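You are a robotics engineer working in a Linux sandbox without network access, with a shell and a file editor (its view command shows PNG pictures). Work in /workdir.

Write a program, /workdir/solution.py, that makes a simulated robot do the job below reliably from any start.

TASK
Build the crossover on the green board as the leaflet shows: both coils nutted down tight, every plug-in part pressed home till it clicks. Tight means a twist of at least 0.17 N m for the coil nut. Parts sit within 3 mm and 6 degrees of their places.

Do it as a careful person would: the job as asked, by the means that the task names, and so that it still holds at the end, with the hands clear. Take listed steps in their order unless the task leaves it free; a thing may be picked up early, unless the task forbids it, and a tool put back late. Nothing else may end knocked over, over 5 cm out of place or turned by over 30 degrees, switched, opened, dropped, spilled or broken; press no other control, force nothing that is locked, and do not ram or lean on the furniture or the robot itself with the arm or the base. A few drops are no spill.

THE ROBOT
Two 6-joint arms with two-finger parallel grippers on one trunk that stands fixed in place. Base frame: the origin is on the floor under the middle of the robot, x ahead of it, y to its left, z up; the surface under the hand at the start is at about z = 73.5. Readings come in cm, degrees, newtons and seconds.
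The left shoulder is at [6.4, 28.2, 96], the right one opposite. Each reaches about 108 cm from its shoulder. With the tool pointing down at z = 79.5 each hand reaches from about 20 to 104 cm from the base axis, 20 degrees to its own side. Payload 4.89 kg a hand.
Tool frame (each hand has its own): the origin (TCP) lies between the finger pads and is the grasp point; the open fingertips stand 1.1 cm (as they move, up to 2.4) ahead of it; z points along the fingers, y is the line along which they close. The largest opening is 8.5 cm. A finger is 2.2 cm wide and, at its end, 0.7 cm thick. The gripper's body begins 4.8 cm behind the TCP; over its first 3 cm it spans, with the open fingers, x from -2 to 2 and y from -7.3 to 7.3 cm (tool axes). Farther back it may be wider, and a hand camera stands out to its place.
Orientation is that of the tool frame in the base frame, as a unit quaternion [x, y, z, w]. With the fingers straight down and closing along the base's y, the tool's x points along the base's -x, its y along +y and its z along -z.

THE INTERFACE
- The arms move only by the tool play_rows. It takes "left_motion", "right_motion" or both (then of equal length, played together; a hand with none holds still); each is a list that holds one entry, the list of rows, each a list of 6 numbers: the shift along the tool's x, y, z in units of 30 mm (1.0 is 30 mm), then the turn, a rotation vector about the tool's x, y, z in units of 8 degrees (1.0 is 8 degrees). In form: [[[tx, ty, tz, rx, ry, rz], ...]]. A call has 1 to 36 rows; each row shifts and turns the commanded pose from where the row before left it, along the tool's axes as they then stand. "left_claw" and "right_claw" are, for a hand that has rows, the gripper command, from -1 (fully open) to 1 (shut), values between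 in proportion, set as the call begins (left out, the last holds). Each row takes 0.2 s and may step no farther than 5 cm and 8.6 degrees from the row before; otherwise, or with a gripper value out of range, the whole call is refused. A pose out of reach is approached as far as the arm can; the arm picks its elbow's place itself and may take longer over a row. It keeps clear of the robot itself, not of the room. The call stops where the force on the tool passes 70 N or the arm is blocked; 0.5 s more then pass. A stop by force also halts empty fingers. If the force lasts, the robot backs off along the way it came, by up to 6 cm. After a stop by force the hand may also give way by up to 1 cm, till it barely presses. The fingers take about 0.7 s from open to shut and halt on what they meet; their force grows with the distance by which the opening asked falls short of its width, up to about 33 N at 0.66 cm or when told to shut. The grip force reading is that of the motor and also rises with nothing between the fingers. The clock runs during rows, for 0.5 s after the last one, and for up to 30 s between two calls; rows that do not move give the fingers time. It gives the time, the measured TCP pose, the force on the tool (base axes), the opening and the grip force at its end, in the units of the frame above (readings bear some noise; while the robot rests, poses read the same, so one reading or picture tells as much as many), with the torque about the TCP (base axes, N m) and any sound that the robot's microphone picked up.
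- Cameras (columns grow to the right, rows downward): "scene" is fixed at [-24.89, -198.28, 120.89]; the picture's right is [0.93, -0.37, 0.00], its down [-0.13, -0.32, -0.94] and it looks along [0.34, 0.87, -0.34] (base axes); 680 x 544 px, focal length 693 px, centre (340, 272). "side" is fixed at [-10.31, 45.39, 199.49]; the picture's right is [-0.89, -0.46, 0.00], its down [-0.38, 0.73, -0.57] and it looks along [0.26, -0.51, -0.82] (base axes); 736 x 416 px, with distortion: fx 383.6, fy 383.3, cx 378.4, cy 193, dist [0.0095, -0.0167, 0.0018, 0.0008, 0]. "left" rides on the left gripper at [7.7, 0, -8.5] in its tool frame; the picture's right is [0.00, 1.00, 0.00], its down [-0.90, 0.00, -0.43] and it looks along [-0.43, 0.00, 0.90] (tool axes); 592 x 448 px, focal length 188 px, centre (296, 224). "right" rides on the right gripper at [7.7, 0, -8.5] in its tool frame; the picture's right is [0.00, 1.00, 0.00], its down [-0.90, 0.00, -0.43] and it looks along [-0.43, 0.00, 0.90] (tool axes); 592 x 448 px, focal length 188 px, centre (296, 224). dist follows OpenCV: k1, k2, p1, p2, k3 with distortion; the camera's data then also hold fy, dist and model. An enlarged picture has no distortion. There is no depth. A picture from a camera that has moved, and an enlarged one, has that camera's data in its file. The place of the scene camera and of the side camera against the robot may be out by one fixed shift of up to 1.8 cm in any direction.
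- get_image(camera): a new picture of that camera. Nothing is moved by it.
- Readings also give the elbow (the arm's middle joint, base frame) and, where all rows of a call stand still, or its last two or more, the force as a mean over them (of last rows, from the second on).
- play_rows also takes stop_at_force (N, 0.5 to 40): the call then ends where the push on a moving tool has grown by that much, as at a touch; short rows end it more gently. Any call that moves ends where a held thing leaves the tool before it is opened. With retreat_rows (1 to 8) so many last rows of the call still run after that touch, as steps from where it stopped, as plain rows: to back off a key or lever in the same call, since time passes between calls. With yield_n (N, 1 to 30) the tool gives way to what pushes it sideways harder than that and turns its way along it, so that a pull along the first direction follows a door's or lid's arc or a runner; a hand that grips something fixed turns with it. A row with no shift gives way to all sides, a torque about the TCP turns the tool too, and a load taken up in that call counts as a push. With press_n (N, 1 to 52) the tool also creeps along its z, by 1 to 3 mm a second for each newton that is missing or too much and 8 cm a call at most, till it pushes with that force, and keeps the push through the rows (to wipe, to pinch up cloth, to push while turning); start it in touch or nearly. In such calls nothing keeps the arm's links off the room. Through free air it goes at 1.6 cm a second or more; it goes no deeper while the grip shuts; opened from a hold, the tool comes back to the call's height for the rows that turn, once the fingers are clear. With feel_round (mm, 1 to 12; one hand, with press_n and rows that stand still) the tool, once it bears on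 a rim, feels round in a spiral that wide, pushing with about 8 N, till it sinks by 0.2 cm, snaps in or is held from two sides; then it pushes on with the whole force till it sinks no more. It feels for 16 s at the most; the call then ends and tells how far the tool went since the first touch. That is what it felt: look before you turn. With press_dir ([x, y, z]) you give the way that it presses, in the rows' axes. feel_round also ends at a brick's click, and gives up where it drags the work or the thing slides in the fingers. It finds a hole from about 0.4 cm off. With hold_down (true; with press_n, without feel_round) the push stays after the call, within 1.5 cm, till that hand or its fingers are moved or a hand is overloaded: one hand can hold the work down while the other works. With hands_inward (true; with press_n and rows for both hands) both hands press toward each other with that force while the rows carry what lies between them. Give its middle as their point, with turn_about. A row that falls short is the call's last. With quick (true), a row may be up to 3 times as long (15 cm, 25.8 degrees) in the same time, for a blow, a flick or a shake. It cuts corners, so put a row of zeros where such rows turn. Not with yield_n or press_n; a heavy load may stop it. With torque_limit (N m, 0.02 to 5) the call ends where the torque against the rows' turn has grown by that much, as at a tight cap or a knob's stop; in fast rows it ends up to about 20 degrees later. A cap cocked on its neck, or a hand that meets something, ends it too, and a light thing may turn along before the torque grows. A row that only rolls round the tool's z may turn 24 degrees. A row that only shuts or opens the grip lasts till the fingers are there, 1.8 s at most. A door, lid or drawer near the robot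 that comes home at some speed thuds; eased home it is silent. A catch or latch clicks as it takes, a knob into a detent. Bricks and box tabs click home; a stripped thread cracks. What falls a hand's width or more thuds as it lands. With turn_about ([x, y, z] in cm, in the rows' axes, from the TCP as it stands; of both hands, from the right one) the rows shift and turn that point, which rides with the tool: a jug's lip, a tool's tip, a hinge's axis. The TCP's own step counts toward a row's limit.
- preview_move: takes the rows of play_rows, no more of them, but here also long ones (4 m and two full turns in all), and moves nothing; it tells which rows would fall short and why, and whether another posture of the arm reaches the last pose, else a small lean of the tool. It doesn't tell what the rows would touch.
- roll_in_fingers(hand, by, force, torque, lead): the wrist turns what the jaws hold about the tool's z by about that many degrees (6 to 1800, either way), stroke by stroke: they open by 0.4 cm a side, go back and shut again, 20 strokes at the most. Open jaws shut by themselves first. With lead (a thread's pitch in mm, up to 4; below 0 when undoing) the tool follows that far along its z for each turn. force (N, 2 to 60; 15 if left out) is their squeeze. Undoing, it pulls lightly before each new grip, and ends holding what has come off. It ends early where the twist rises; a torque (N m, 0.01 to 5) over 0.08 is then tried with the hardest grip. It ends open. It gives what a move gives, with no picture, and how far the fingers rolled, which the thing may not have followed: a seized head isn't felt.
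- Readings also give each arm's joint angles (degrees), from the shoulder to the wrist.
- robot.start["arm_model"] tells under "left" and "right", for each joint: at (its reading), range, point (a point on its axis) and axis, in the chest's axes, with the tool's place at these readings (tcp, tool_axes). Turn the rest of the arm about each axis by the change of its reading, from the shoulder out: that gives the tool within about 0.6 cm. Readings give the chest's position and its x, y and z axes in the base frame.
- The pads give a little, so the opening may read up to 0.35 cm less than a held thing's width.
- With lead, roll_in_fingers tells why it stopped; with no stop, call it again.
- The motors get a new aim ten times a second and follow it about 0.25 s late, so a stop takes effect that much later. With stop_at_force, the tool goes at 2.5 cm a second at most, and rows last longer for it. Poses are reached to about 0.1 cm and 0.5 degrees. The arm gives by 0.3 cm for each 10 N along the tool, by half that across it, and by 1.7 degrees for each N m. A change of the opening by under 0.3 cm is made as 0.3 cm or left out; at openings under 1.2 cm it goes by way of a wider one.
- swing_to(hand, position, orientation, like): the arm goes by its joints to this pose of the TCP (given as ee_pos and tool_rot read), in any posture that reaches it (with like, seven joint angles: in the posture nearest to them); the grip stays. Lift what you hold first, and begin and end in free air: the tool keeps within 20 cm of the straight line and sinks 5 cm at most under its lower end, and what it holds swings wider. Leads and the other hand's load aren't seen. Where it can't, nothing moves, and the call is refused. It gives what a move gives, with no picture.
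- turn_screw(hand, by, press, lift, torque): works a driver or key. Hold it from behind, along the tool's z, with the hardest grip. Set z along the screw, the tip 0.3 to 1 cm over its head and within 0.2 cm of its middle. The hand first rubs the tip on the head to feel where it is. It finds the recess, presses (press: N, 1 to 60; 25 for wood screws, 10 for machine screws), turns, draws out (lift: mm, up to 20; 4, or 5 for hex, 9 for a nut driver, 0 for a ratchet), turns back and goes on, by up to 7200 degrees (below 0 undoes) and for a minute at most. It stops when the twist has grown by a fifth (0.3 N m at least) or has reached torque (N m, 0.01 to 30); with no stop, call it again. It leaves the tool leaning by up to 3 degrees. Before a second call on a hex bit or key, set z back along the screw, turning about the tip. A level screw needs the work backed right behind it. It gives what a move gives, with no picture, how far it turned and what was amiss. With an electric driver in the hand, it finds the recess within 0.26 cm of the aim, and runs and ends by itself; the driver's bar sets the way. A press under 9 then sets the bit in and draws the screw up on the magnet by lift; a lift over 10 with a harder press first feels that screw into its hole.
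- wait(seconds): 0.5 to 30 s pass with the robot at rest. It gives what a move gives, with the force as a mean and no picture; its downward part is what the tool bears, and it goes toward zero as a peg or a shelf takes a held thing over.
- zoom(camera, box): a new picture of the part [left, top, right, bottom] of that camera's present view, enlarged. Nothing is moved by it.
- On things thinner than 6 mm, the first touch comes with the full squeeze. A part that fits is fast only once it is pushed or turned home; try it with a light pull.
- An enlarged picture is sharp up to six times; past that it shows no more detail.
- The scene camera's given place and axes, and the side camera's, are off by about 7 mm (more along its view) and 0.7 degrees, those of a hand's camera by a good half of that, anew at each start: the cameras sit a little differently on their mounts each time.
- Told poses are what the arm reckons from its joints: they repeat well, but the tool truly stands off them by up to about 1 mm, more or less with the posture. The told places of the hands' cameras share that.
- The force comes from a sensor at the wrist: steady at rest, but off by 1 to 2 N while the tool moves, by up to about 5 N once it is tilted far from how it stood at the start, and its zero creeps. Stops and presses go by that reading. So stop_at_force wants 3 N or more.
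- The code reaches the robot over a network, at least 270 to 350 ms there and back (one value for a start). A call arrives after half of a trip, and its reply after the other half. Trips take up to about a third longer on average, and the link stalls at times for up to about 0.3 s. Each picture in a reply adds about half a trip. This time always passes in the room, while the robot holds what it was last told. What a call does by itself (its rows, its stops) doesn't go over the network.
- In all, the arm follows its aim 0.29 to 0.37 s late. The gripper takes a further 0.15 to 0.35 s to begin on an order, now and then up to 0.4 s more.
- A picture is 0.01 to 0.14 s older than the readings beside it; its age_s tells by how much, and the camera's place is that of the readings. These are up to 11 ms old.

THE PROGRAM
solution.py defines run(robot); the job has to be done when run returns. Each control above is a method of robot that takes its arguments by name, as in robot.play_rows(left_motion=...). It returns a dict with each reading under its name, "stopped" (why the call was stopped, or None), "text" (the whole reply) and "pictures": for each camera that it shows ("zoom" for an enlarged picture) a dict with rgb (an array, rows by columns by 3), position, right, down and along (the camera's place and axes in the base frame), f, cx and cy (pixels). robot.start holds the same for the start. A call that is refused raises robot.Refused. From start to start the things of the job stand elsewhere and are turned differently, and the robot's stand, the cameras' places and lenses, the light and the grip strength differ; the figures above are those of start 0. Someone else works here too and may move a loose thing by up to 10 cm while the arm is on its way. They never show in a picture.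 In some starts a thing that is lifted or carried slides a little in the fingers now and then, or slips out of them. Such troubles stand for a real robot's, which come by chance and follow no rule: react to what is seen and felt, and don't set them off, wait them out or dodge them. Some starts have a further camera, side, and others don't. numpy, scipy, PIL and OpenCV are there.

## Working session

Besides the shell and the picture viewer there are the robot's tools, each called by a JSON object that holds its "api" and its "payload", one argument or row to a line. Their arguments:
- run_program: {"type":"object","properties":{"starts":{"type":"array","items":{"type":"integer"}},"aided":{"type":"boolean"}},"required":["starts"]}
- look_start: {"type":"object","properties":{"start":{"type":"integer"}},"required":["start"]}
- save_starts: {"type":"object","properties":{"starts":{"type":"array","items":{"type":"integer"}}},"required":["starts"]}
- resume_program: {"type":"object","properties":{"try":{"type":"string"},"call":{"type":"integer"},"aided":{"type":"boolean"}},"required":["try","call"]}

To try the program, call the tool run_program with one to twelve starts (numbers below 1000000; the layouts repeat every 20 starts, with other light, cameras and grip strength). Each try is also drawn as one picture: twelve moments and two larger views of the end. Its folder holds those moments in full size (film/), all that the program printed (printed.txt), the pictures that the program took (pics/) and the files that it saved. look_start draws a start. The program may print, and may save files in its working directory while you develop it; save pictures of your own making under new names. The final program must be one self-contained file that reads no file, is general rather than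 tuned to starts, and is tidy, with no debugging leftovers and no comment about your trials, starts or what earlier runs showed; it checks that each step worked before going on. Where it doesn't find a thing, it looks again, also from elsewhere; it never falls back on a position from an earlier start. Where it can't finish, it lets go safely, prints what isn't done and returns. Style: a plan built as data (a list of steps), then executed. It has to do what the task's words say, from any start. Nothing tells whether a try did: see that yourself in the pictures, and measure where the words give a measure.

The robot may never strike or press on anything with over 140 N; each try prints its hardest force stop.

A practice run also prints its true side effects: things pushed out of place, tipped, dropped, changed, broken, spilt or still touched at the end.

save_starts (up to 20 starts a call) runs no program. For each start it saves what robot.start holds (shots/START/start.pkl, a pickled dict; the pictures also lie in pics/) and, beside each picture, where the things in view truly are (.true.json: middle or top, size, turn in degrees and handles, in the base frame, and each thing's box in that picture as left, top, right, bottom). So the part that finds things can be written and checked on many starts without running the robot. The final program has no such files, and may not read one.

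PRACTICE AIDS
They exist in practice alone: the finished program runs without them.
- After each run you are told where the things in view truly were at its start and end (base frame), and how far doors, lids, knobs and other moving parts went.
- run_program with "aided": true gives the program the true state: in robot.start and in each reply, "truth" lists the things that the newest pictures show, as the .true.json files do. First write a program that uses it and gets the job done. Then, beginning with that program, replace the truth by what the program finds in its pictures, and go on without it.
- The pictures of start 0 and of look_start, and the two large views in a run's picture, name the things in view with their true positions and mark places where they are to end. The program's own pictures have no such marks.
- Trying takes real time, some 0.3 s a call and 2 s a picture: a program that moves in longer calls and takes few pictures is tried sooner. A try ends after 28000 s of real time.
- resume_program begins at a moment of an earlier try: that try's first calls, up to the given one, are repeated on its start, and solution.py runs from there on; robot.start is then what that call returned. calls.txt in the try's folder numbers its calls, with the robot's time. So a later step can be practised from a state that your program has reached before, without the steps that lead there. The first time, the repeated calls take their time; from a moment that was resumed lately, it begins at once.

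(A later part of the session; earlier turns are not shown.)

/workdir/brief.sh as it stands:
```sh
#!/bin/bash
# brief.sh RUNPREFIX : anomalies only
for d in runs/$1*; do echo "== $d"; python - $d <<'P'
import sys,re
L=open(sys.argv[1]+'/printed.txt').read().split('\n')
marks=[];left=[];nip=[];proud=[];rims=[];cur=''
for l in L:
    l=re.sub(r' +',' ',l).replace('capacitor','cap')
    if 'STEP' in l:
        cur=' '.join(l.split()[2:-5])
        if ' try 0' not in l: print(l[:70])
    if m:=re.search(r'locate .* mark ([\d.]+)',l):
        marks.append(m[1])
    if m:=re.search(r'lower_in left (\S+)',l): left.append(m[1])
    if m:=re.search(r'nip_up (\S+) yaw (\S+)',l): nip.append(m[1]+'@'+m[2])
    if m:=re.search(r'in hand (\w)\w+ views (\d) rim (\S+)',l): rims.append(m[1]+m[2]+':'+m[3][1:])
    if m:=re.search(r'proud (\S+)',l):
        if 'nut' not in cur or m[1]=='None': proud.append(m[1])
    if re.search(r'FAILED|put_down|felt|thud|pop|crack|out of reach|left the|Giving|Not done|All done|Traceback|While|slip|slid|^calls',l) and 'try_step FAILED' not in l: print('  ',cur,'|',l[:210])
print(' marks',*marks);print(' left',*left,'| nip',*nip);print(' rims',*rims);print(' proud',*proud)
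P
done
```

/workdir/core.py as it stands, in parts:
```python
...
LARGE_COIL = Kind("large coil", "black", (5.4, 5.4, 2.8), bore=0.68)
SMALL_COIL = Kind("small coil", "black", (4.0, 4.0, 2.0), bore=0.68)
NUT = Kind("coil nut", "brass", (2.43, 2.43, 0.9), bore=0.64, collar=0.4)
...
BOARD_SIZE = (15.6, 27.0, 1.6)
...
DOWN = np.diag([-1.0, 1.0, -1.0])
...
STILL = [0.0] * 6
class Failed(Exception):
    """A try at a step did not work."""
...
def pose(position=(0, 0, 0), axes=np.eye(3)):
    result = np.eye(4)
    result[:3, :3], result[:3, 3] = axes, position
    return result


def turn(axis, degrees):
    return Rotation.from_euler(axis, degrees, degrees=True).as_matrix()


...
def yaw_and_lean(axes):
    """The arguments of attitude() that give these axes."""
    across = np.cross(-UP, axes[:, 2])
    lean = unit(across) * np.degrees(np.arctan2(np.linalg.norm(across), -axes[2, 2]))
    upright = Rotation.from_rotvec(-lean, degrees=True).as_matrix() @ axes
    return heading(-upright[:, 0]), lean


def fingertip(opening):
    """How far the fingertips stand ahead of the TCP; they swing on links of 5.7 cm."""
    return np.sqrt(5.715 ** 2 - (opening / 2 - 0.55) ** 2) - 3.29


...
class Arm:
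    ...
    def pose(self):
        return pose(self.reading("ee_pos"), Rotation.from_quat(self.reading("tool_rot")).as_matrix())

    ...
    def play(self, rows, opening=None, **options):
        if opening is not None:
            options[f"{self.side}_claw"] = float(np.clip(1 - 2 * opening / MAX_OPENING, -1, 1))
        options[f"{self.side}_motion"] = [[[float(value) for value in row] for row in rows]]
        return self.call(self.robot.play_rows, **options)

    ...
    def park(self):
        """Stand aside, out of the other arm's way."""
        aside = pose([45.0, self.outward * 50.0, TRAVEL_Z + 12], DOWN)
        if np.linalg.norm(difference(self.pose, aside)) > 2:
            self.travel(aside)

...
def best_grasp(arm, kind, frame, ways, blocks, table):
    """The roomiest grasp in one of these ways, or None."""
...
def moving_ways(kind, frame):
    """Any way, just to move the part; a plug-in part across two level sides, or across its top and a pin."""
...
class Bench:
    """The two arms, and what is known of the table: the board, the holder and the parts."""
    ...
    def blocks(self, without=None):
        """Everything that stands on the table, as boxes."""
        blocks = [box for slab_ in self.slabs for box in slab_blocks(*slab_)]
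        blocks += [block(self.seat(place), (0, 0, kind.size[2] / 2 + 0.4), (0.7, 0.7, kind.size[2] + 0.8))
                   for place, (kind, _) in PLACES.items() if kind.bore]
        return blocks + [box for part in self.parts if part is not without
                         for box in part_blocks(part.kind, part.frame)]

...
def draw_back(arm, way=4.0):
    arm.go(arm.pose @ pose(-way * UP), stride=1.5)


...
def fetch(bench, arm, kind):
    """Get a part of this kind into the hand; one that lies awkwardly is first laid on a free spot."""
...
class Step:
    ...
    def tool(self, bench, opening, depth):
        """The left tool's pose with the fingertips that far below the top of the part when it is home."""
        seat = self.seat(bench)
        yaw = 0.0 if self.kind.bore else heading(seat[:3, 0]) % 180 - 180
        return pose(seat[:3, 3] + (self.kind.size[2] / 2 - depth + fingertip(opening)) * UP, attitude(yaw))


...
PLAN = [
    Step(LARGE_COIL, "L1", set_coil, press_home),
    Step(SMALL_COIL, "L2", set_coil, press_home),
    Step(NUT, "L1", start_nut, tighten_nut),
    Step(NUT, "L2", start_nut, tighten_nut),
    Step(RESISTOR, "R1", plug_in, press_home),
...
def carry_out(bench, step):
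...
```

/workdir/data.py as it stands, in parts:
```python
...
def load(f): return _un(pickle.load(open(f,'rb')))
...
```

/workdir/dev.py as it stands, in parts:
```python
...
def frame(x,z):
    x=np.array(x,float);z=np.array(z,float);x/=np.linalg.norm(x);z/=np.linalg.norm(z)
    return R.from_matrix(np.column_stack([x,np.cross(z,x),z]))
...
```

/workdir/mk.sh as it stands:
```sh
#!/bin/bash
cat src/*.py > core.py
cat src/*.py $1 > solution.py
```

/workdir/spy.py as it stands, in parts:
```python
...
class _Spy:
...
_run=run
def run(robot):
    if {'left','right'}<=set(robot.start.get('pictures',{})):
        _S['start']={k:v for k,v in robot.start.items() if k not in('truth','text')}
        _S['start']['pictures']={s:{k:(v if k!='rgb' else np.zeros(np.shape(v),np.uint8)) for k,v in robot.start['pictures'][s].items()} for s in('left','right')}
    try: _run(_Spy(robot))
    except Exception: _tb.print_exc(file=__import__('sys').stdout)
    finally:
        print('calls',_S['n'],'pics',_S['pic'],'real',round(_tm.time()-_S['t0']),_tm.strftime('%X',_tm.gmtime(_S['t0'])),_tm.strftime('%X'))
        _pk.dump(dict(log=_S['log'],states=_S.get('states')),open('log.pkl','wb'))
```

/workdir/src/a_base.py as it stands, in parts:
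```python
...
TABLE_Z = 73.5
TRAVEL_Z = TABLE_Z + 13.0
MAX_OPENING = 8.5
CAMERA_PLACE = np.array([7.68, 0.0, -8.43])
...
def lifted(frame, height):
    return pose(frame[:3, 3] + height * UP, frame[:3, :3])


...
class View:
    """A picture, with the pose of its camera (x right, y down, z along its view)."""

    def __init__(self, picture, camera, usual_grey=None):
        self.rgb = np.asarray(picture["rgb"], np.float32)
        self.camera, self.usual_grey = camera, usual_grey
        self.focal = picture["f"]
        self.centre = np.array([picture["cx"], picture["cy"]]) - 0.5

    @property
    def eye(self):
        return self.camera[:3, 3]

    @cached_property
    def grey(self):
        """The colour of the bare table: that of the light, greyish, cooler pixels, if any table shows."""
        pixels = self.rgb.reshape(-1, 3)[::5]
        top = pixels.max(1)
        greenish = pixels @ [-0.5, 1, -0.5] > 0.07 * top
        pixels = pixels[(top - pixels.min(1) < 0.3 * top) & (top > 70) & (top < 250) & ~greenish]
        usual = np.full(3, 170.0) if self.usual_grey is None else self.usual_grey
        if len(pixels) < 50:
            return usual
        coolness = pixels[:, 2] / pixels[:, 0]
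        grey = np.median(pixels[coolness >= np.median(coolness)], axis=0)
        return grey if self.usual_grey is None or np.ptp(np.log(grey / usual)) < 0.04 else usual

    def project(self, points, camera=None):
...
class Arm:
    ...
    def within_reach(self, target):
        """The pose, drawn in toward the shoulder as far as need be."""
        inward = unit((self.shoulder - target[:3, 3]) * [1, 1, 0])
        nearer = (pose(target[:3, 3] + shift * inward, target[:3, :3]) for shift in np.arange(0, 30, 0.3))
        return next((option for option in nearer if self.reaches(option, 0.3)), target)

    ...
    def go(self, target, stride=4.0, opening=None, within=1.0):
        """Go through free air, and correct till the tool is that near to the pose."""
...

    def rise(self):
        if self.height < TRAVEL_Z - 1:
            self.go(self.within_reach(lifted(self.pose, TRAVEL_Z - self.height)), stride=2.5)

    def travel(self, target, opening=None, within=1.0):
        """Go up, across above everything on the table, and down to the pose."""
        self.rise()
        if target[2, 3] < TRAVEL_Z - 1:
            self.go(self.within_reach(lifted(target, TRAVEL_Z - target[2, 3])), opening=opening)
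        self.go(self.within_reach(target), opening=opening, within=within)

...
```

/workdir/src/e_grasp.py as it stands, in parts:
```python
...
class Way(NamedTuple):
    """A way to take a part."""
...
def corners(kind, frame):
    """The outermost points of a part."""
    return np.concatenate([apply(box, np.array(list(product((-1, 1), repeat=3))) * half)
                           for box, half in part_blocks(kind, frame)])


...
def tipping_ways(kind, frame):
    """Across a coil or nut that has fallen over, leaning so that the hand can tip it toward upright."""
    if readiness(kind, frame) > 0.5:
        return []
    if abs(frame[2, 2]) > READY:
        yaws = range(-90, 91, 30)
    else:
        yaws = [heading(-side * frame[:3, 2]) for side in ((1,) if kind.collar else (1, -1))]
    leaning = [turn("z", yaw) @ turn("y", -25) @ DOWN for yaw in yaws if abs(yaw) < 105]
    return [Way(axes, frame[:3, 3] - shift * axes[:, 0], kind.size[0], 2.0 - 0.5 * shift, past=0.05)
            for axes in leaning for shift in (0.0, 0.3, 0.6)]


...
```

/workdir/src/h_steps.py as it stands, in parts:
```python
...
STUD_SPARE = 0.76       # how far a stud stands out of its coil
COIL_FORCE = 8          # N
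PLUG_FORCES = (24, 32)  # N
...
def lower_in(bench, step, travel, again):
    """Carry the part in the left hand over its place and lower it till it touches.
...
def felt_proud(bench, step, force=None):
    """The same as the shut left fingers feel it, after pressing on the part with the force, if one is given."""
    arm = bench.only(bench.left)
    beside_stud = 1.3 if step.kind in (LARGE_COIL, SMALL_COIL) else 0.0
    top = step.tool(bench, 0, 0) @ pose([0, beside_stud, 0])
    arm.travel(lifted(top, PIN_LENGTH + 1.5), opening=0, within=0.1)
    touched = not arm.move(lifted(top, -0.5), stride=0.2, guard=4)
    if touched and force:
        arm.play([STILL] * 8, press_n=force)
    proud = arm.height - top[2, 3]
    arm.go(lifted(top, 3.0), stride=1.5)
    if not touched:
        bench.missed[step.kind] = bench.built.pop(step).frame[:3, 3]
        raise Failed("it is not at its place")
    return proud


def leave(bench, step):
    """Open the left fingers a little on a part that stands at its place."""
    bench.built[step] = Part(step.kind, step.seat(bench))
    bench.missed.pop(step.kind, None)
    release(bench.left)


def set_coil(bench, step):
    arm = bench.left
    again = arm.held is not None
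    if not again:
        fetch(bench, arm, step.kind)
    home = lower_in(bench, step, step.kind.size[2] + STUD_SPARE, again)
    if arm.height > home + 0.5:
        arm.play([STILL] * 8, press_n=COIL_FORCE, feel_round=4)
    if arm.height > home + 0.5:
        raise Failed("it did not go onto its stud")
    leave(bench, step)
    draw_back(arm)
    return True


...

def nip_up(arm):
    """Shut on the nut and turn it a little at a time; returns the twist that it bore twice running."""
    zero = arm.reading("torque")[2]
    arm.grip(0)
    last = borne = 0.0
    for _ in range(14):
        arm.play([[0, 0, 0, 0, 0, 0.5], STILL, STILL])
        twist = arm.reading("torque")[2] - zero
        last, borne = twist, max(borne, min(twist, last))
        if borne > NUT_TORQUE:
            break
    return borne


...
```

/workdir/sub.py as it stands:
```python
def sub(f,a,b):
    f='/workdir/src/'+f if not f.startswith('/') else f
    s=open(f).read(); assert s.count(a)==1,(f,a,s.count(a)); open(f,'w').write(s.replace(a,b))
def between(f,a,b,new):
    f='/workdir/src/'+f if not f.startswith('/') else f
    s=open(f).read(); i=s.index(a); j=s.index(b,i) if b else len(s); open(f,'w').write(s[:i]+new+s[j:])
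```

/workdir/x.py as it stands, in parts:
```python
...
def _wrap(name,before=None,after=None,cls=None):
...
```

```bash
cd /workdir && cat sub.py && python - <<'E'
from sub import *
sub('h_steps.py','''    if not touched:
        bench.missed''','''    if not touched or proud < -0.3:
        bench.missed''')
between('h_steps.py','def set_coil(bench, step):','def nip_up(arm):','''def put_on_stud(bench, step):
    """Set a coil or a nut on its stud; a nut then stands at the start of its thread."""
    arm = bench.left
    again = arm.held is not None
    if not again:
        fetch(bench, arm, step.kind)
    is_coil = step.kind is not NUT
    home = lower_in(bench, step, STUD_SPARE + is_coil * step.kind.size[2], again)
    if not is_coil or arm.height > home + 0.5:
        felt = arm.play([STILL] * 8, press_n=STUD_FORCE, feel_round=4)["stopped"] or ""
        if "sank and bears" not in felt or arm.height > home + 0.5 + (not is_coil) * STUD_SPARE:
            raise Failed("it did not go onto its stud")
    leave(bench, step)
    if is_coil:
        draw_back(arm)
    return is_coil


''')
E
grep -n "def nip_up" -B3 -A3 src/h_steps.py; grep -rh "sank" runs/*/printed.txt | grep -o "stopped in row.*" | sort | uniq -c
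```

```text
def sub(f,a,b):
    f='/workdir/src/'+f if not f.startswith('/') else f
    s=open(f).read(); assert s.count(a)==1,(f,a,s.count(a)); open(f,'w').write(s.replace(a,b))
def between(f,a,b,new):
    f='/workdir/src/'+f if not f.startswith('/') else f
    s=open(f).read(); i=s.index(a); j=s.index(b,i) if b else len(s); open(f,'w').write(s[:i]+new+s[j:])
116-    return is_coil
117-
118-
119:def nip_up(arm):
120-    """Shut on the nut and turn it a little at a time; returns the twist that it bore twice running."""
121-    zero = arm.reading("torque")[2]
122-    arm.grip(0)
     28 stopped in row 8 (left hand): it sank and bears again, or is held from']
```

```bash
cd /workdir && python - <<'E'
from sub import *
between('h_steps.py','def put_on_stud(bench, step):','def nip_up(arm):','''def feel_for_stud(arm):
    """Feel round with the part; returns whether its hole has found the stud."""
    return "sank and bears" in (arm.play([STILL] * 8, press_n=STUD_FORCE, feel_round=4)["stopped"] or "")


def set_coil(bench, step):
    arm = bench.left
    again = arm.held is not None
    if not again:
        fetch(bench, arm, step.kind)
    home = lower_in(bench, step, step.kind.size[2] + STUD_SPARE, again)
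    if arm.height > home + 0.5:
        feel_for_stud(arm)
    if arm.height > home + 0.5:
        raise Failed("it did not go onto its stud")
    leave(bench, step)
    draw_back(arm)
    return True


def start_nut(bench, step):
    arm = bench.left
    again = arm.held is not None
    if not again:
        fetch(bench, arm, NUT)
    home = lower_in(bench, step, STUD_SPARE, again)
    if not feel_for_stud(arm) or arm.height > home + STUD_SPARE + 0.5:
        raise Failed("it did not go onto its stud")
    leave(bench, step)
    return False


''')
sub('h_steps.py','COIL_FORCE = 8          # N','STUD_FORCE = 8          # N')
sub('e_grasp.py','''2.0 - 0.5 * shift, past=0.05)
            for axes in leaning for shift in (0.0, 0.3, 0.6)]''','''2.0 - 0.5 * shift, past=-0.15)
            for axes in leaning for shift in (0.0, 0.3, 0.55, 0.8)]''')
sub('a_base.py','''    def rise(self):
        if self.height < TRAVEL_Z - 1:
            self.go(self.within_reach(lifted(self.pose, TRAVEL_Z - self.height)), stride=2.5)
''','''    @property
    def travel_height(self):
        """Above everything on the table; a part is carried no higher than that needs."""
        if self.held is None:
            return TRAVEL_Z
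        return SKYLINE + np.linalg.norm(corners(self.held.kind, self.held.frame), axis=1).max()

    def rise(self):
        if self.height < self.travel_height - 0.4:
            self.go(self.within_reach(lifted(self.pose, self.travel_height - self.height)), stride=2.5)
''')
sub('a_base.py','''        if target[2, 3] < TRAVEL_Z - 1:
            self.go(self.within_reach(lifted(target, TRAVEL_Z - target[2, 3])), opening=opening)''','''        if target[2, 3] < self.travel_height - 0.4:
            self.go(self.within_reach(lifted(target, self.travel_height - target[2, 3])), opening=opening)''')
sub('a_base.py','''TRAVEL_Z = TABLE_Z + 13.0
''','''SKYLINE = TABLE_Z + 7.0      # nothing of the kit reaches this high
TRAVEL_Z = TABLE_Z + 13.0
''')
E
cat e5.py; cat data.py | head -40
```

```text
def _loc2(r,kind,views,near,ground,*a,**k):
    _S['log'].append(('locate2',kind.name,[_pack(v) for v in views],near,ground,r,_S['truth'],_S['n'],_S.get('expect')))
    print(f"  #{_S['n']} loc{len(views)} {r[0][:3,3]} z {r[0][:3,2]} mark {r[1]:.2f}")
_wrap('locate',after=_loc2)
def spoil(b,kind):
    global readiness
    arm=b.left
    part=b.find(kind)
    true=readiness
    readiness=lambda k,axes:(-axes[2,2] if k.collar else (-1 if abs(axes[2,2])>.99 else 0))
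    fl=part.frame@pose(axes=turn('x',180)) if kind.collar else part.frame
    if kind.collar: readiness=true
    else: readiness=lambda k,axes:-1
    ways=tipping_ways(kind,fl)
    readiness=true
    g=best_grasp(arm,kind,part.frame,ways,b.blocks(without=part),b.table)
    if g is None:
        print('no tipping way',len(ways))
        g=best_grasp(arm,kind,part.frame,rim_ways(kind,part.frame),b.blocks(without=part),b.table)
        pick(b,arm,part,g); put_down(b,arm); return spoil(b,kind)
    pick(b,arm,part,g)
    readiness=lambda k,axes:-true(k,axes)
    rel=release
    def rel2(a,*m):
        _S['expect']=a.pose@a.held.frame; print('expect',_S['expect'][:3,3],_S['expect'][:3,2],yaw_and_lean(a.pose[:3,:3]),a.reading('elbow')); rel(a,*m)
    globals()['release']=rel2
    put_down(b,arm)
    globals()['release']=rel
    readiness=true
def _run(robot):
    b=Bench(robot); b.find_board()
    coil=SMALL_COIL if int(b.board[1,3]+100)%2 else LARGE_COIL
    b.search([NUT,coil])
    for kind,n in ((NUT,2),(coil,1)):
        try:
            for i in range(n):
                print('SPOIL',kind.name,i); spoil(b,kind)
            print('FETCH',kind.name)
            fetch(b,b.left,kind)
            print('got',b.left.held.frame.round(2))
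            put_down(b,b.left); b.find(kind)
        except Failed as e:
            print('FAILED',e); recover(b)
import pickle,glob,os
from core import *
def _un(o):
    if isinstance(o,dict) and '_v' in o:
        v=View.__new__(View); v.usual_grey=None; v.__dict__.update({k:x for k,x in o.items() if k!='_v'}); v.rgb=v.rgb.astype(np.float32); return v
    if isinstance(o,dict): return {k:_un(v) for k,v in o.items()}
    if isinstance(o,(list,tuple)): return [_un(v) for v in o]
    return o
def load(f): return _un(pickle.load(open(f,'rb')))
def files(): return sorted(glob.glob('/workdir/runs/*/data.pkl'),key=lambda f:int(f.split('start')[1].split('/')[0]))
def num(f): return int(f.split('start')[1].split('/')[0])
def sheet(ims,cols,sc=1,name='v/a.png'):
    o=[cv2.resize(np.clip(i,0,255).astype(np.uint8),None,fx=sc,fy=sc,interpolation=cv2.INTER_AREA) for i in ims]
    while len(o)%cols: o.append(np.zeros_like(o[0]))
    cv2.imwrite(name,np.vstack([np.hstack(o[i:i+cols]) for i in range(0,len(o),cols)])[:,:,::-1])
KINDS={'large copper coil':LARGE_COIL,'small copper coil':SMALL_COIL,'coil nut':NUT,'power resistor':RESISTOR,'large capacitor':LARGE_CAPACITOR,'medium capacitor':MEDIUM_CAPACITOR,'small capacitor':SMALL_CAPACITOR,'link plug':LINK}
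def true_frames(t):
    k=KINDS[t['name']]
    out=[]
    for sg in ((1,-1) if k.pitch else (1,)):
        Rm=turn('z',t['yaw'])@turn('x',sg*t['tilt'])
        out.append(pose(np.array(t['centre'])+(Rm[:,2]*PIN_LENGTH/2 if k.pitch else 0),Rm))
    return k,out
def draw(view,kind,frame,im=None):
    im=view.rgb.copy() if im is None else im
    P,_,S=(round_edges if kind.bore else box_edges)(kind,apply(np.linalg.inv(frame),view.eye))
    for p,s in zip(view.project(apply(frame,P)),S):
        cv2.circle(im,tuple(int(round(x*8)) for x in p),14,[(255,0,255),(0,255,255),(0,200,0)][s],-1,cv2.LINE_AA,3)
    return im
```

```bash
cd /workdir && sed -i 's/SKYLINE = TABLE_Z + 7.0      # nothing of the kit reaches this high/SKYLINE = TABLE_Z + 7.5      # nothing of the kit comes near this height/' src/a_base.py && ./mk.sh spy.py && cat > t11.py <<'E'
from core import *
import pickle
st=pickle.load(open('shots/17/start.pkl','rb'))
class R: start=st
b=Bench(R); b.board=pose([62.5,7,75.1]); b.slabs=[(b.board,BOARD_SIZE,.6)]
for z in (73.8,73.85,73.95,74.05):
  for p in ([46,9],[60,30],[72,35],[48,-10]):
    f=pose([*p,z],turn('x',180)@turn('y',2))
    g=best_grasp(b.left,NUT,f,moving_ways(NUT,f),b.blocks(),b.table)
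    y,l=yaw_and_lean(g.tool[:3,:3]); h=np.linalg.inv(g.tool)@f
    print(z,p,round(y),l.round(),h[:3,3].round(2),'tip',round(fingertip(2.43),2))
E
python t11.py; grep -n -E "locate|pick|put_down" runs/021_start37/printed.txt | sed -n '9,24p' | cut -c1-150
```

```text
73.8 [46, 9] -30 [-12. -22.   0.] [0.55 0.   2.51] tip 2.39
73.8 [60, 30] -30 [-12. -22.   0.] [ 0.55 -0.    2.51] tip 2.39
73.8 [72, 35] -30 [-12. -22.   0.] [ 0.55 -0.    2.51] tip 2.39
73.8 [48, -10] -30 [-12. -22.   0.] [0.55 0.   2.51] tip 2.39
73.85 [46, 9] -30 [-12. -22.   0.] [0.55 0.   2.51] tip 2.39
73.85 [60, 30] -30 [-12. -22.   0.] [ 0.55 -0.    2.51] tip 2.39
73.85 [72, 35] -30 [-12. -22.   0.] [ 0.55 -0.    2.51] tip 2.39
73.85 [48, -10] -30 [-12. -22.   0.] [0.55 0.   2.51] tip 2.39
73.95 [46, 9] -30 [-12. -22.   0.] [ 0.3  -0.    2.51] tip 2.39
73.95 [60, 30] -30 [-12. -22.   0.] [0.3  0.   2.51] tip 2.39
73.95 [72, 35] -30 [-12. -22.   0.] [ 0.3  -0.    2.51] tip 2.39
73.95 [48, -10] -30 [-12. -22.   0.] [ 0.3  -0.    2.51] tip 2.39
74.05 [46, 9] -30 [-12. -22.   0.] [ 0.   -0.    2.51] tip 2.39
74.05 [60, 30] -30 [-12. -22.   0.] [ 0.   -0.    2.51] tip 2.39
74.05 [72, 35] -30 [-12. -22.   0.] [ 0.   -0.    2.51] tip 2.39
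74.05 [48, -10] -30 [-12. -22.   0.] [ 0.   -0.    2.51] tip 2.39
52:  #177 locate coil nut [82.09 -9.4  73.84] mark 0.84 err [-0.01  0.1  -0.06] yaw 0 tilt 179/180
53:  #177 pick left coil nut [82.09 -9.4  73.84] w 2.43 open 3.6 yaw/lean -60.0 [-1. -1.  0.]
55:  #183 pick FAILED: the fingers met something on their way to the coil nut
60:  #194 locate coil nut [82.08 -9.41 73.85] mark 0.88 err [-0.02  0.09 -0.05] yaw 0 tilt 179/180
61:  #194 pick left coil nut [82.08 -9.41 73.85] w 2.43 open 3.6 yaw/lean 0.0 [-1. -0.  0.]
62:  #203 put_down left
64:  #218 locate coil nut [51.53 -8.89 73.85] mark 0.87 err [ 0.03  0.01 -0.05] yaw 0 tilt 179/180
65:  #218 pick left coil nut [51.53 -8.89 73.85] w 2.43 open 3.6 yaw/lean 0.0 [-0. -1.  0.]
66:  #227 put_down left
68:  #242 locate coil nut [51.56 -8.78 73.85] mark 0.85 err [ 0.06  0.02 -0.05] yaw 0 tilt 179/180
69:  #242 pick left coil nut [51.56 -8.78 73.85] w 2.43 open 3.6 yaw/lean -45.0 [-1. -0.  0.]
70:  #251 put_down left
73:  #266 locate coil nut [51.55 -8.79 73.88] mark 0.87 err [ 0.05  0.01 -0.02] yaw 0 tilt 179/180
74:  #266 pick left coil nut [51.55 -8.79 73.88] w 2.43 open 3.6 yaw/lean 0.0 [-0. -1.  0.]
75:  #275 put_down left
78:  #290 locate coil nut [51.71 -8.83 73.87] mark 0.87 err [ 0.01  0.07 -0.03] yaw 0 tilt 179/180
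```

```bash
cd /workdir && python - <<'E'
from sub import *
sub('e_grasp.py','''    leaning = [turn("z", yaw) @ turn("y", -25) @ DOWN for yaw in yaws if abs(yaw) < 105]
    return [Way(axes, frame[:3, 3] - shift * axes[:, 0], kind.size[0], 2.0 - 0.5 * shift, past=-0.15)
            for axes in leaning for shift in (0.0, 0.3, 0.55, 0.8)]''','''    leaning = [turn("z", yaw) @ turn("y", -25) @ DOWN for yaw in sorted(yaws, key=abs) if abs(yaw) < 105]
    return [Way(axes, frame[:3, 3] - shift * axes[:, 0], kind.size[0], 2.0 - 0.1 * shift, past=-0.15)
            for axes in leaning for shift in (0.0, 0.3, 0.55, 0.75)]''')
E
./mk.sh spy.py; cat >> t11.py <<'E'
for k in (NUT,SMALL_COIL,LARGE_COIL):
  for yaw in (0,60,90,180,250):
    f=pose([55,30,73.5+k.size[0]/2-.05],turn('z',yaw)@turn('y',90))
    g=best_grasp(b.left,k,f,moving_ways(k,f),b.blocks(),b.table)
    y,l=yaw_and_lean(g.tool[:3,:3]); h=np.linalg.inv(g.tool)@f
    print(k.name,yaw,round(y),l.round(),h[:3,3].round(2),'tip',round(fingertip(k.size[0]),2))
E
python t11.py | awk 'NR>16 || NR%4==1'
```

```text
73.8 [46, 9] -30 [-12. -22.   0.] [0.55 0.   2.51] tip 2.39
73.85 [46, 9] -30 [-12. -22.   0.] [ 0.75 -0.    2.36] tip 2.39
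73.95 [46, 9] -30 [-12. -22.   0.] [0.55 0.   2.36] tip 2.39
74.05 [46, 9] -30 [-12. -22.   0.] [ 0.75 -0.    2.21] tip 2.39
coil nut 0 0 [0. 0. 0.] [0.  0.  1.5] tip 2.39
coil nut 60 60 [0. 0. 0.] [0.  0.  1.5] tip 2.39
coil nut 90 -90 [-25.   0.   0.] [0.   0.   1.88] tip 2.39
coil nut 180 0 [ -0. -25.   0.] [0.   0.   1.88] tip 2.39
coil nut 250 70 [23. -9.  0.] [0.   0.   1.88] tip 2.39
small coil 0 0 [  0. -25.   0.] [0.   0.   1.99] tip 2.24
small coil 60 60 [ 22. -12.   0.] [0.   0.   1.99] tip 2.24
small coil 90 90 [25. -0.  0.] [0.   0.   1.99] tip 2.24
small coil 180 0 [ -0. -25.   0.] [0.   0.   1.99] tip 2.24
small coil 250 70 [23. -9.  0.] [0.   0.   1.99] tip 2.24
large coil 0 0 [  0. -25.   0.] [0.   0.   1.76] tip 2.01
large coil 60 60 [ 22. -12.   0.] [0.   0.   1.76] tip 2.01
large coil 90 90 [25. -0.  0.] [0.   0.   1.76] tip 2.01
large coil 180 0 [ -0. -25.   0.] [0.   0.   1.76] tip 2.01
large coil 250 70 [23. -9.  0.] [0.   0.   1.76] tip 2.01
```

```bash
cd /workdir && cat > e7.py <<'E'
def resumed(b):
    li=lower_in; cnt={}
    def li2(bench,step,*x):
        true=bench.board
        if step not in cnt:
            cnt[step]=1; bench.board=pose([0.5,0.45,0])@true
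        try: return li(bench,step,*x)
        finally: bench.board=true
    globals()['lower_in']=li2
    _wrap('feel_for_stud',after=lambda r,a:print('FEEL',r,a.readings['stopped']))
    b.loose=[]; b.missed[NUT]=np.array([51.5,-8.9,74])
    carry_out(b,PLAN[3])
    b.left.park()
E
python mkres.py 021_start37 218 e7.py && ./mk.sh x.py
```

```text
state of call 184 built ['large coil', 'small coil', 'coil nut']
```

{"api": "resume_program", "payload": {
  "try": "021_start37",
  "call": 218,
  "aided": true
}}

```text
start 37: the program ran to its end; ended at 1367 s after 325 calls; force stops 0; side effects: none; picture: runs/023_start37/film.png
truly, at the start (base frame, cm): large copper coil middle [66.0, 26.1, 74.9], turned 73.0 degrees; small copper coil middle [74.5, 37.5, 74.5], turned 2.0 degrees; large capacitor middle [73.6, -38.7, 74.7], turned 155.0 degrees; medium capacitor middle [52.4, -23.0, 74.4], turned 69.0 degrees; small capacitor middle [52.4, -1.8, 74.2], turned 178.0 degrees; power resistor middle [62.0, -39.6, 74.1], turned 134.0 degrees; power resistor middle [79.6, -27.0, 74.1], turned 76.0 degrees; link plug middle [50.9, 6.0, 74.1], turned 30.0 degrees; link plug middle [55.4, 11.5, 74.1], turned 60.0 degrees; coil nut middle [53.8, 20.6, 74.1], turned -68.0 degrees; coil nut middle [80.9, 8.7, 74.1], turned -12.0 degrees; control knob middle [67.5, 53.5, 74.3], turned -90.0 degrees; bass port middle [60.0, 56.0, 75.7], turned -90.0 degrees; control knob middle [73.5, 53.5, 74.3], turned -90.0 degrees; diffuser chart middle [96.1, 23.0, 86.8], turned 90.0 degrees; leaflet middle [93.5, -23.3, 86.8], turned -90.0 degrees
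truly, at the end (base frame, cm): large copper coil middle [70.7, 11.4, 76.5], turned 73.0 degrees; small copper coil middle [70.9, -8.0, 76.1], turned 2.0 degrees; large capacitor middle [73.6, -38.7, 74.7], turned 155.0 degrees; medium capacitor middle [52.4, -23.0, 74.4], turned 69.0 degrees; small capacitor middle [52.6, -2.3, 74.2], turned -177.0 degrees; power resistor middle [62.0, -39.6, 74.1], turned 134.0 degrees; power resistor middle [79.6, -27.0, 74.1], turned 76.0 degrees; link plug middle [50.9, 6.0, 74.1], turned 30.0 degrees; link plug middle [55.4, 11.5, 74.1], turned 60.0 degrees; coil nut middle [70.9, -8.0, 77.7], turned -142.0 degrees; coil nut middle [70.7, 11.3, 78.5], turned -52.0 degrees; bass port middle [60.0, 56.0, 75.7], turned -90.0 degrees; small tweeter middle [60.0, 64.0, 74.7], turned -90.0 degrees; brass thumb nut middle [52.7, 68.8, 74.1], turned -90.0 degrees; control knob middle [67.5, 53.5, 74.3], turned -90.0 degrees; full range driver middle [68.0, 61.5, 75.1], turned -90.0 degrees
 [-0.    0.07 -0.13] yaw 0 tilt 91/90
  #454 locate resistor [84.86 -4.95 75.  ] mark 0.08 err [ 5.73 22.04  1.05] yaw 11 tilt 107/90
  #463 locate link plug [55.8 11.3 74.1] mark 0.90 err [-0.03  0.05 -0.01] yaw 0 tilt 89/90
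  #474 locate resistor [ 80.11 -27.03  74.03] mark 0.80 err [ 0.02  0.09 -0.07] yaw 0 tilt 90/90
  #474 pick left coil nut [51.5   0.47 74.57] w 2.43 open 3.6 yaw/lean 91.0 [25.  0. -0.]
  #483 put_down left
  #488 search ['coil nut']
  #498 locate coil nut [51.5  -8.75 74.25] mark 0.85 err [ 0.    0.05 -0.05] yaw 0 tilt 0/0
  #498 pick left coil nut [51.5  -8.75 74.25] w 2.43 open 3.6 yaw/lean -0.0 [ 0. -0.  0.]
  #510 in hand left views 1 rim 0.86 at [0.03 0.01 1.81] before err [-0.09 -0.08 -0.12] yaw 0 tilt 0/0 | fit err [-0.14 -0.07  0.02] yaw 0 tilt 0/0
   #513 play_rows left {'stop_at_force': 4.5} [70.81, -7.98, 80.41] F [-1.0, -0.2, 1.2] w 2.32 ['stopped in row 6 (left hand): the force on the tool changed by as much']
  #513 lower_in left 0.52
   #514 play_rows left {'press_n': 8, 'feel_round': 4} [70.77, -7.99, 80.39] F [-0.9, 0.0, 1.6] w 2.32 ['the left tool went since the first touch: [-0.04, -0.01, -0.02]', 'stopped in row 8 (left hand): it sank and bears again, or is held from']
FEEL True stopped in row 8 (left hand): it sank and bears again, or is held from two sides; the commanded pose is now the measured one
  #516 proud 0.62 err [-0.03  0.02 -0.56] yaw 0 tilt 0/0
   #518 roll_in_fingers left {'by': 720, 'force': 20, 'torque': 0.2, 'lead': 1.0} [70.82, -8.03, 80.3] F [-0.6, 0.2, 0.5] w 3.51 ['fingers rolled: 720.0', 'strokes: 5']
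  #519 proud 0.44 err [-0.03  0.02 -0.36] yaw 0 tilt 0/0
   #521 roll_in_fingers left {'by': 720, 'force': 20, 'torque': 0.2, 'lead': 1.0} [70.85, -8.03, 80.09] F [-0.8, -0.1, 0.4] w 3.51 ['fingers rolled: 720.0', 'strokes: 5']
  #522 proud 0.28 err [-0.03  0.02 -0.16] yaw 0 tilt 0/0
   #525 roll_in_fingers left {'by': 720, 'force': 20, 'torque': 0.2, 'lead': 1.0} [70.75, -8.02, 79.99] F [-0.3, -0.1, 0.9] w 3.51 ['fingers rolled: 720.0', 'strokes: 5']
  #526 proud 0.07 err [-0.03  0.02  0.04] yaw 0 tilt 0/0
   #528 roll_in_fingers left {'by': 720, 'force': 20, 'torque': 0.2, 'lead': 1.0} [70.88, -8.04, 80.0] F [-0.6, 0.3, 0.5] w 3.51 ['fingers rolled: 9.0', 'strokes: 2', 'stopped: the twist at the wrist rose to the torque asked for']
  #529 proud 0.02 err [-0.03  0.02  0.04] yaw 0 tilt 0/0
  #539 nip_up 0.29 yaw -32 grip 34.2: 9 2 -4 -2 18 14 27 37
calls 543 pics 90 real 1481 14:57:18 15:21:59
```

```bash
cd /workdir && grep -v -E "locate .* mark 0\.[0-4]" runs/023_start37/printed.txt | cut -c1-250 | head -50
```

```text
#219 STEP coil nut L2 try 0 t=559.5 cpu=1 real=579
  #219 search ['coil nut']
  #227 locate coil nut [51.54 -8.86 73.84] mark 0.89 err [ 0.04  0.04 -0.06] yaw 0 tilt 179/180
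  #227 pick left coil nut [51.54 -8.86 73.84] w 2.43 open 3.6 yaw/lean 30.0 [ 12. -22.   0.]
  #236 put_down left
   #239 play_rows left {'stop_at_force': 4} [51.46, -7.66, 75.77] F [0.7, 1.4, 2.2] w 2.44 ['stopped in row 7 (left hand): the force on the tool changed by as much']
  #241 search ['coil nut']
  #251 locate coil nut [51.62 -9.53 74.57] mark 0.90 err [ 0.02  0.07 -0.13] yaw 0 tilt 90/90
  #251 pick left coil nut [51.62 -9.53 74.57] w 2.43 open 3.6 yaw/lean 90.0 [25. -0.  0.]
  #260 put_down left
  #265 search ['coil nut']
  #275 locate coil nut [ 51.58 -11.59  74.28] mark 0.91 err [-0.01  0.01 -0.02] yaw 0 tilt 1/0
  #275 pick left coil nut [ 51.58 -11.59  74.28] w 2.43 open 3.6 yaw/lean -30.0 [-1. -0.  0.]
  #287 in hand left views 1 rim 0.94 at [0.09 0.02 1.73] before err [-0.11 -0.08 -0.  ] yaw 0 tilt 0/1 | fit err [-0.08 -0.06  0.08] yaw 0 tilt 0/1
   #289 play_rows left {'stop_at_force': 4.5} [71.47, -7.51, 80.52] F [0.1, 0.1, 2.2] w 2.49 ['stopped in row 6 (left hand): the force on the tool changed by as much']
  #289 lower_in left 0.77
   #290 play_rows left {'press_n': 8, 'feel_round': 4} [71.76, -7.25, 79.71] F [1.5, -0.2, 2.8] w 2.32 ['the left tool went since the first touch: [0.27, 0.29, -0.82]', 'stopped in row 8 (left hand): it sank and bears again, or is held from']
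FEEL True stopped in row 8 (left hand): it sank and bears again, or is held from two sides; the commanded pose is now the measured one
  #292 proud None err [-0.83 -0.78 -0.16] yaw 0 tilt 0/19
   #296 play_rows left {'stop_at_force': 4} [70.89, -7.96, 81.25] F [0.0, 0.4, 2.0] w 0.0 ['stopped in row 13 (left hand): the force on the tool changed by as muc']
  #297 felt 0.46
   #300 roll_in_fingers left {'by': 720, 'force': 20, 'torque': 0.2, 'lead': 1.0} [70.92, -8.07, 80.43] F [0.2, 0.1, 1.1] w 0.0 ['fingers rolled: 180.0', 'strokes: 2', 'stopped: the grip shut on nothing']
  #302 proud None err [ 4.67 -6.18  2.04] yaw 0 tilt 0/180
  #307 felt_proud FAILED: it is not at its place
  #307 try_step FAILED: it is not at its place
The coil nut for L2: it is not at its place.
#309 STEP coil nut L2 try 1 t=766.5 cpu=8 real=798
  #309 search ['coil nut']
  #318 locate coil nut [66.23 -1.72 75.46] mark 0.86 err [ 0.03  0.08 -0.04] yaw 0 tilt 179/180
  #318 pick left coil nut [66.23 -1.72 75.46] w 2.43 open 3.6 yaw/lean -60.0 [-22. -12.   0.]
  #327 put_down left
  #332 search ['coil nut']
  #342 locate coil nut [51.48  0.44 74.58] mark 0.83 err [-0.02  0.04 -0.13] yaw 0 tilt 89/90
  #342 pick left coil nut [51.48  0.44 74.58] w 2.43 open 3.6 yaw/lean 90.0 [25. -0.  0.]
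   #348 play_rows left {'stop_at_force': 4} [51.43, -0.93, 77.59] F [-0.3, -0.2, 1.4] w 3.51 ['stopped in row 5 (left hand): the force on the tool changed by as much']
  #348 pick FAILED: the fingers met something on their way to the coil nut
  #348 try_step FAILED: the fingers met something on their way to the coil nut
The coil nut for L2: the fingers met something on their way to the coil nut.
#349 STEP coil nut L2 try 2 t=851.9 cpu=13 real=897
  #349 search ['coil nut']
  #359 locate coil nut [51.48  0.45 74.6 ] mark 0.82 err [-0.02  0.05 -0.11] yaw 0 tilt 89/90
  #359 pick left coil nut [51.48  0.45 74.6 ] w 2.43 open 3.6 yaw/lean 90.0 [25. -0.  0.]
   #365 play_rows left {'stop_at_force': 4} [51.44, -0.96, 77.56] F [-0.4, -0.6, 1.5] w 3.51 ['stopped in row 5 (left hand): the force on the tool changed by as much']
  #365 pick FAILED: the fingers met something on their way to the coil nut
  #365 try_step FAILED: the fingers met something on their way to the coil nut
The coil nut for L2: the fingers met something on their way to the coil nut.
#366 STEP coil nut L2 try 3 t=886.7 cpu=16 real=933
  #366 search ['coil nut']
  #376 locate coil nut [51.48  0.46 74.54] mark 0.84 err [-0.02  0.06 -0.16] yaw 0 tilt 89/90
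  #376 pick left coil nut [51.48  0.46 74.54] w 2.43 open 3.6 yaw/lean 90.0 [25. -0.  0.]
```

```bash
cd /workdir && python - <<'E'
from sub import *
sub('h_steps.py','''    if not feel_for_stud(arm) or arm.height > home + STUD_SPARE + 0.5:''','''    if not (feel_for_stud(arm) and 0.25 < arm.height - home < STUD_SPARE + 0.5):''')
sub('/workdir/spy.py','''    try: _run(_Spy(robot))
    except Exception: _tb.print_exc(file=__import__('sys').stdout)
    finally:
''','''    import sys as _sy
    _out=_sy.stdout; _sy.stdout=open('spy.txt','w',buffering=1)
    try: _run(_Spy(robot))
    except Exception: _tb.print_exc(file=_sy.stdout)
    finally:
''')
sub('/workdir/spy.py','''        _pk.dump(dict(log''','''        _sy.stdout.close(); _sy.stdout=_out; print(*open('spy.txt').read().split('\\n')[-3:-1],sep=' | ')
        _pk.dump(dict(log''')
sub('/workdir/brief.sh',"/printed.txt","/spy.txt")
E
./mk.sh spy.py && python -c "import solution"
```

```text
(no output)
```

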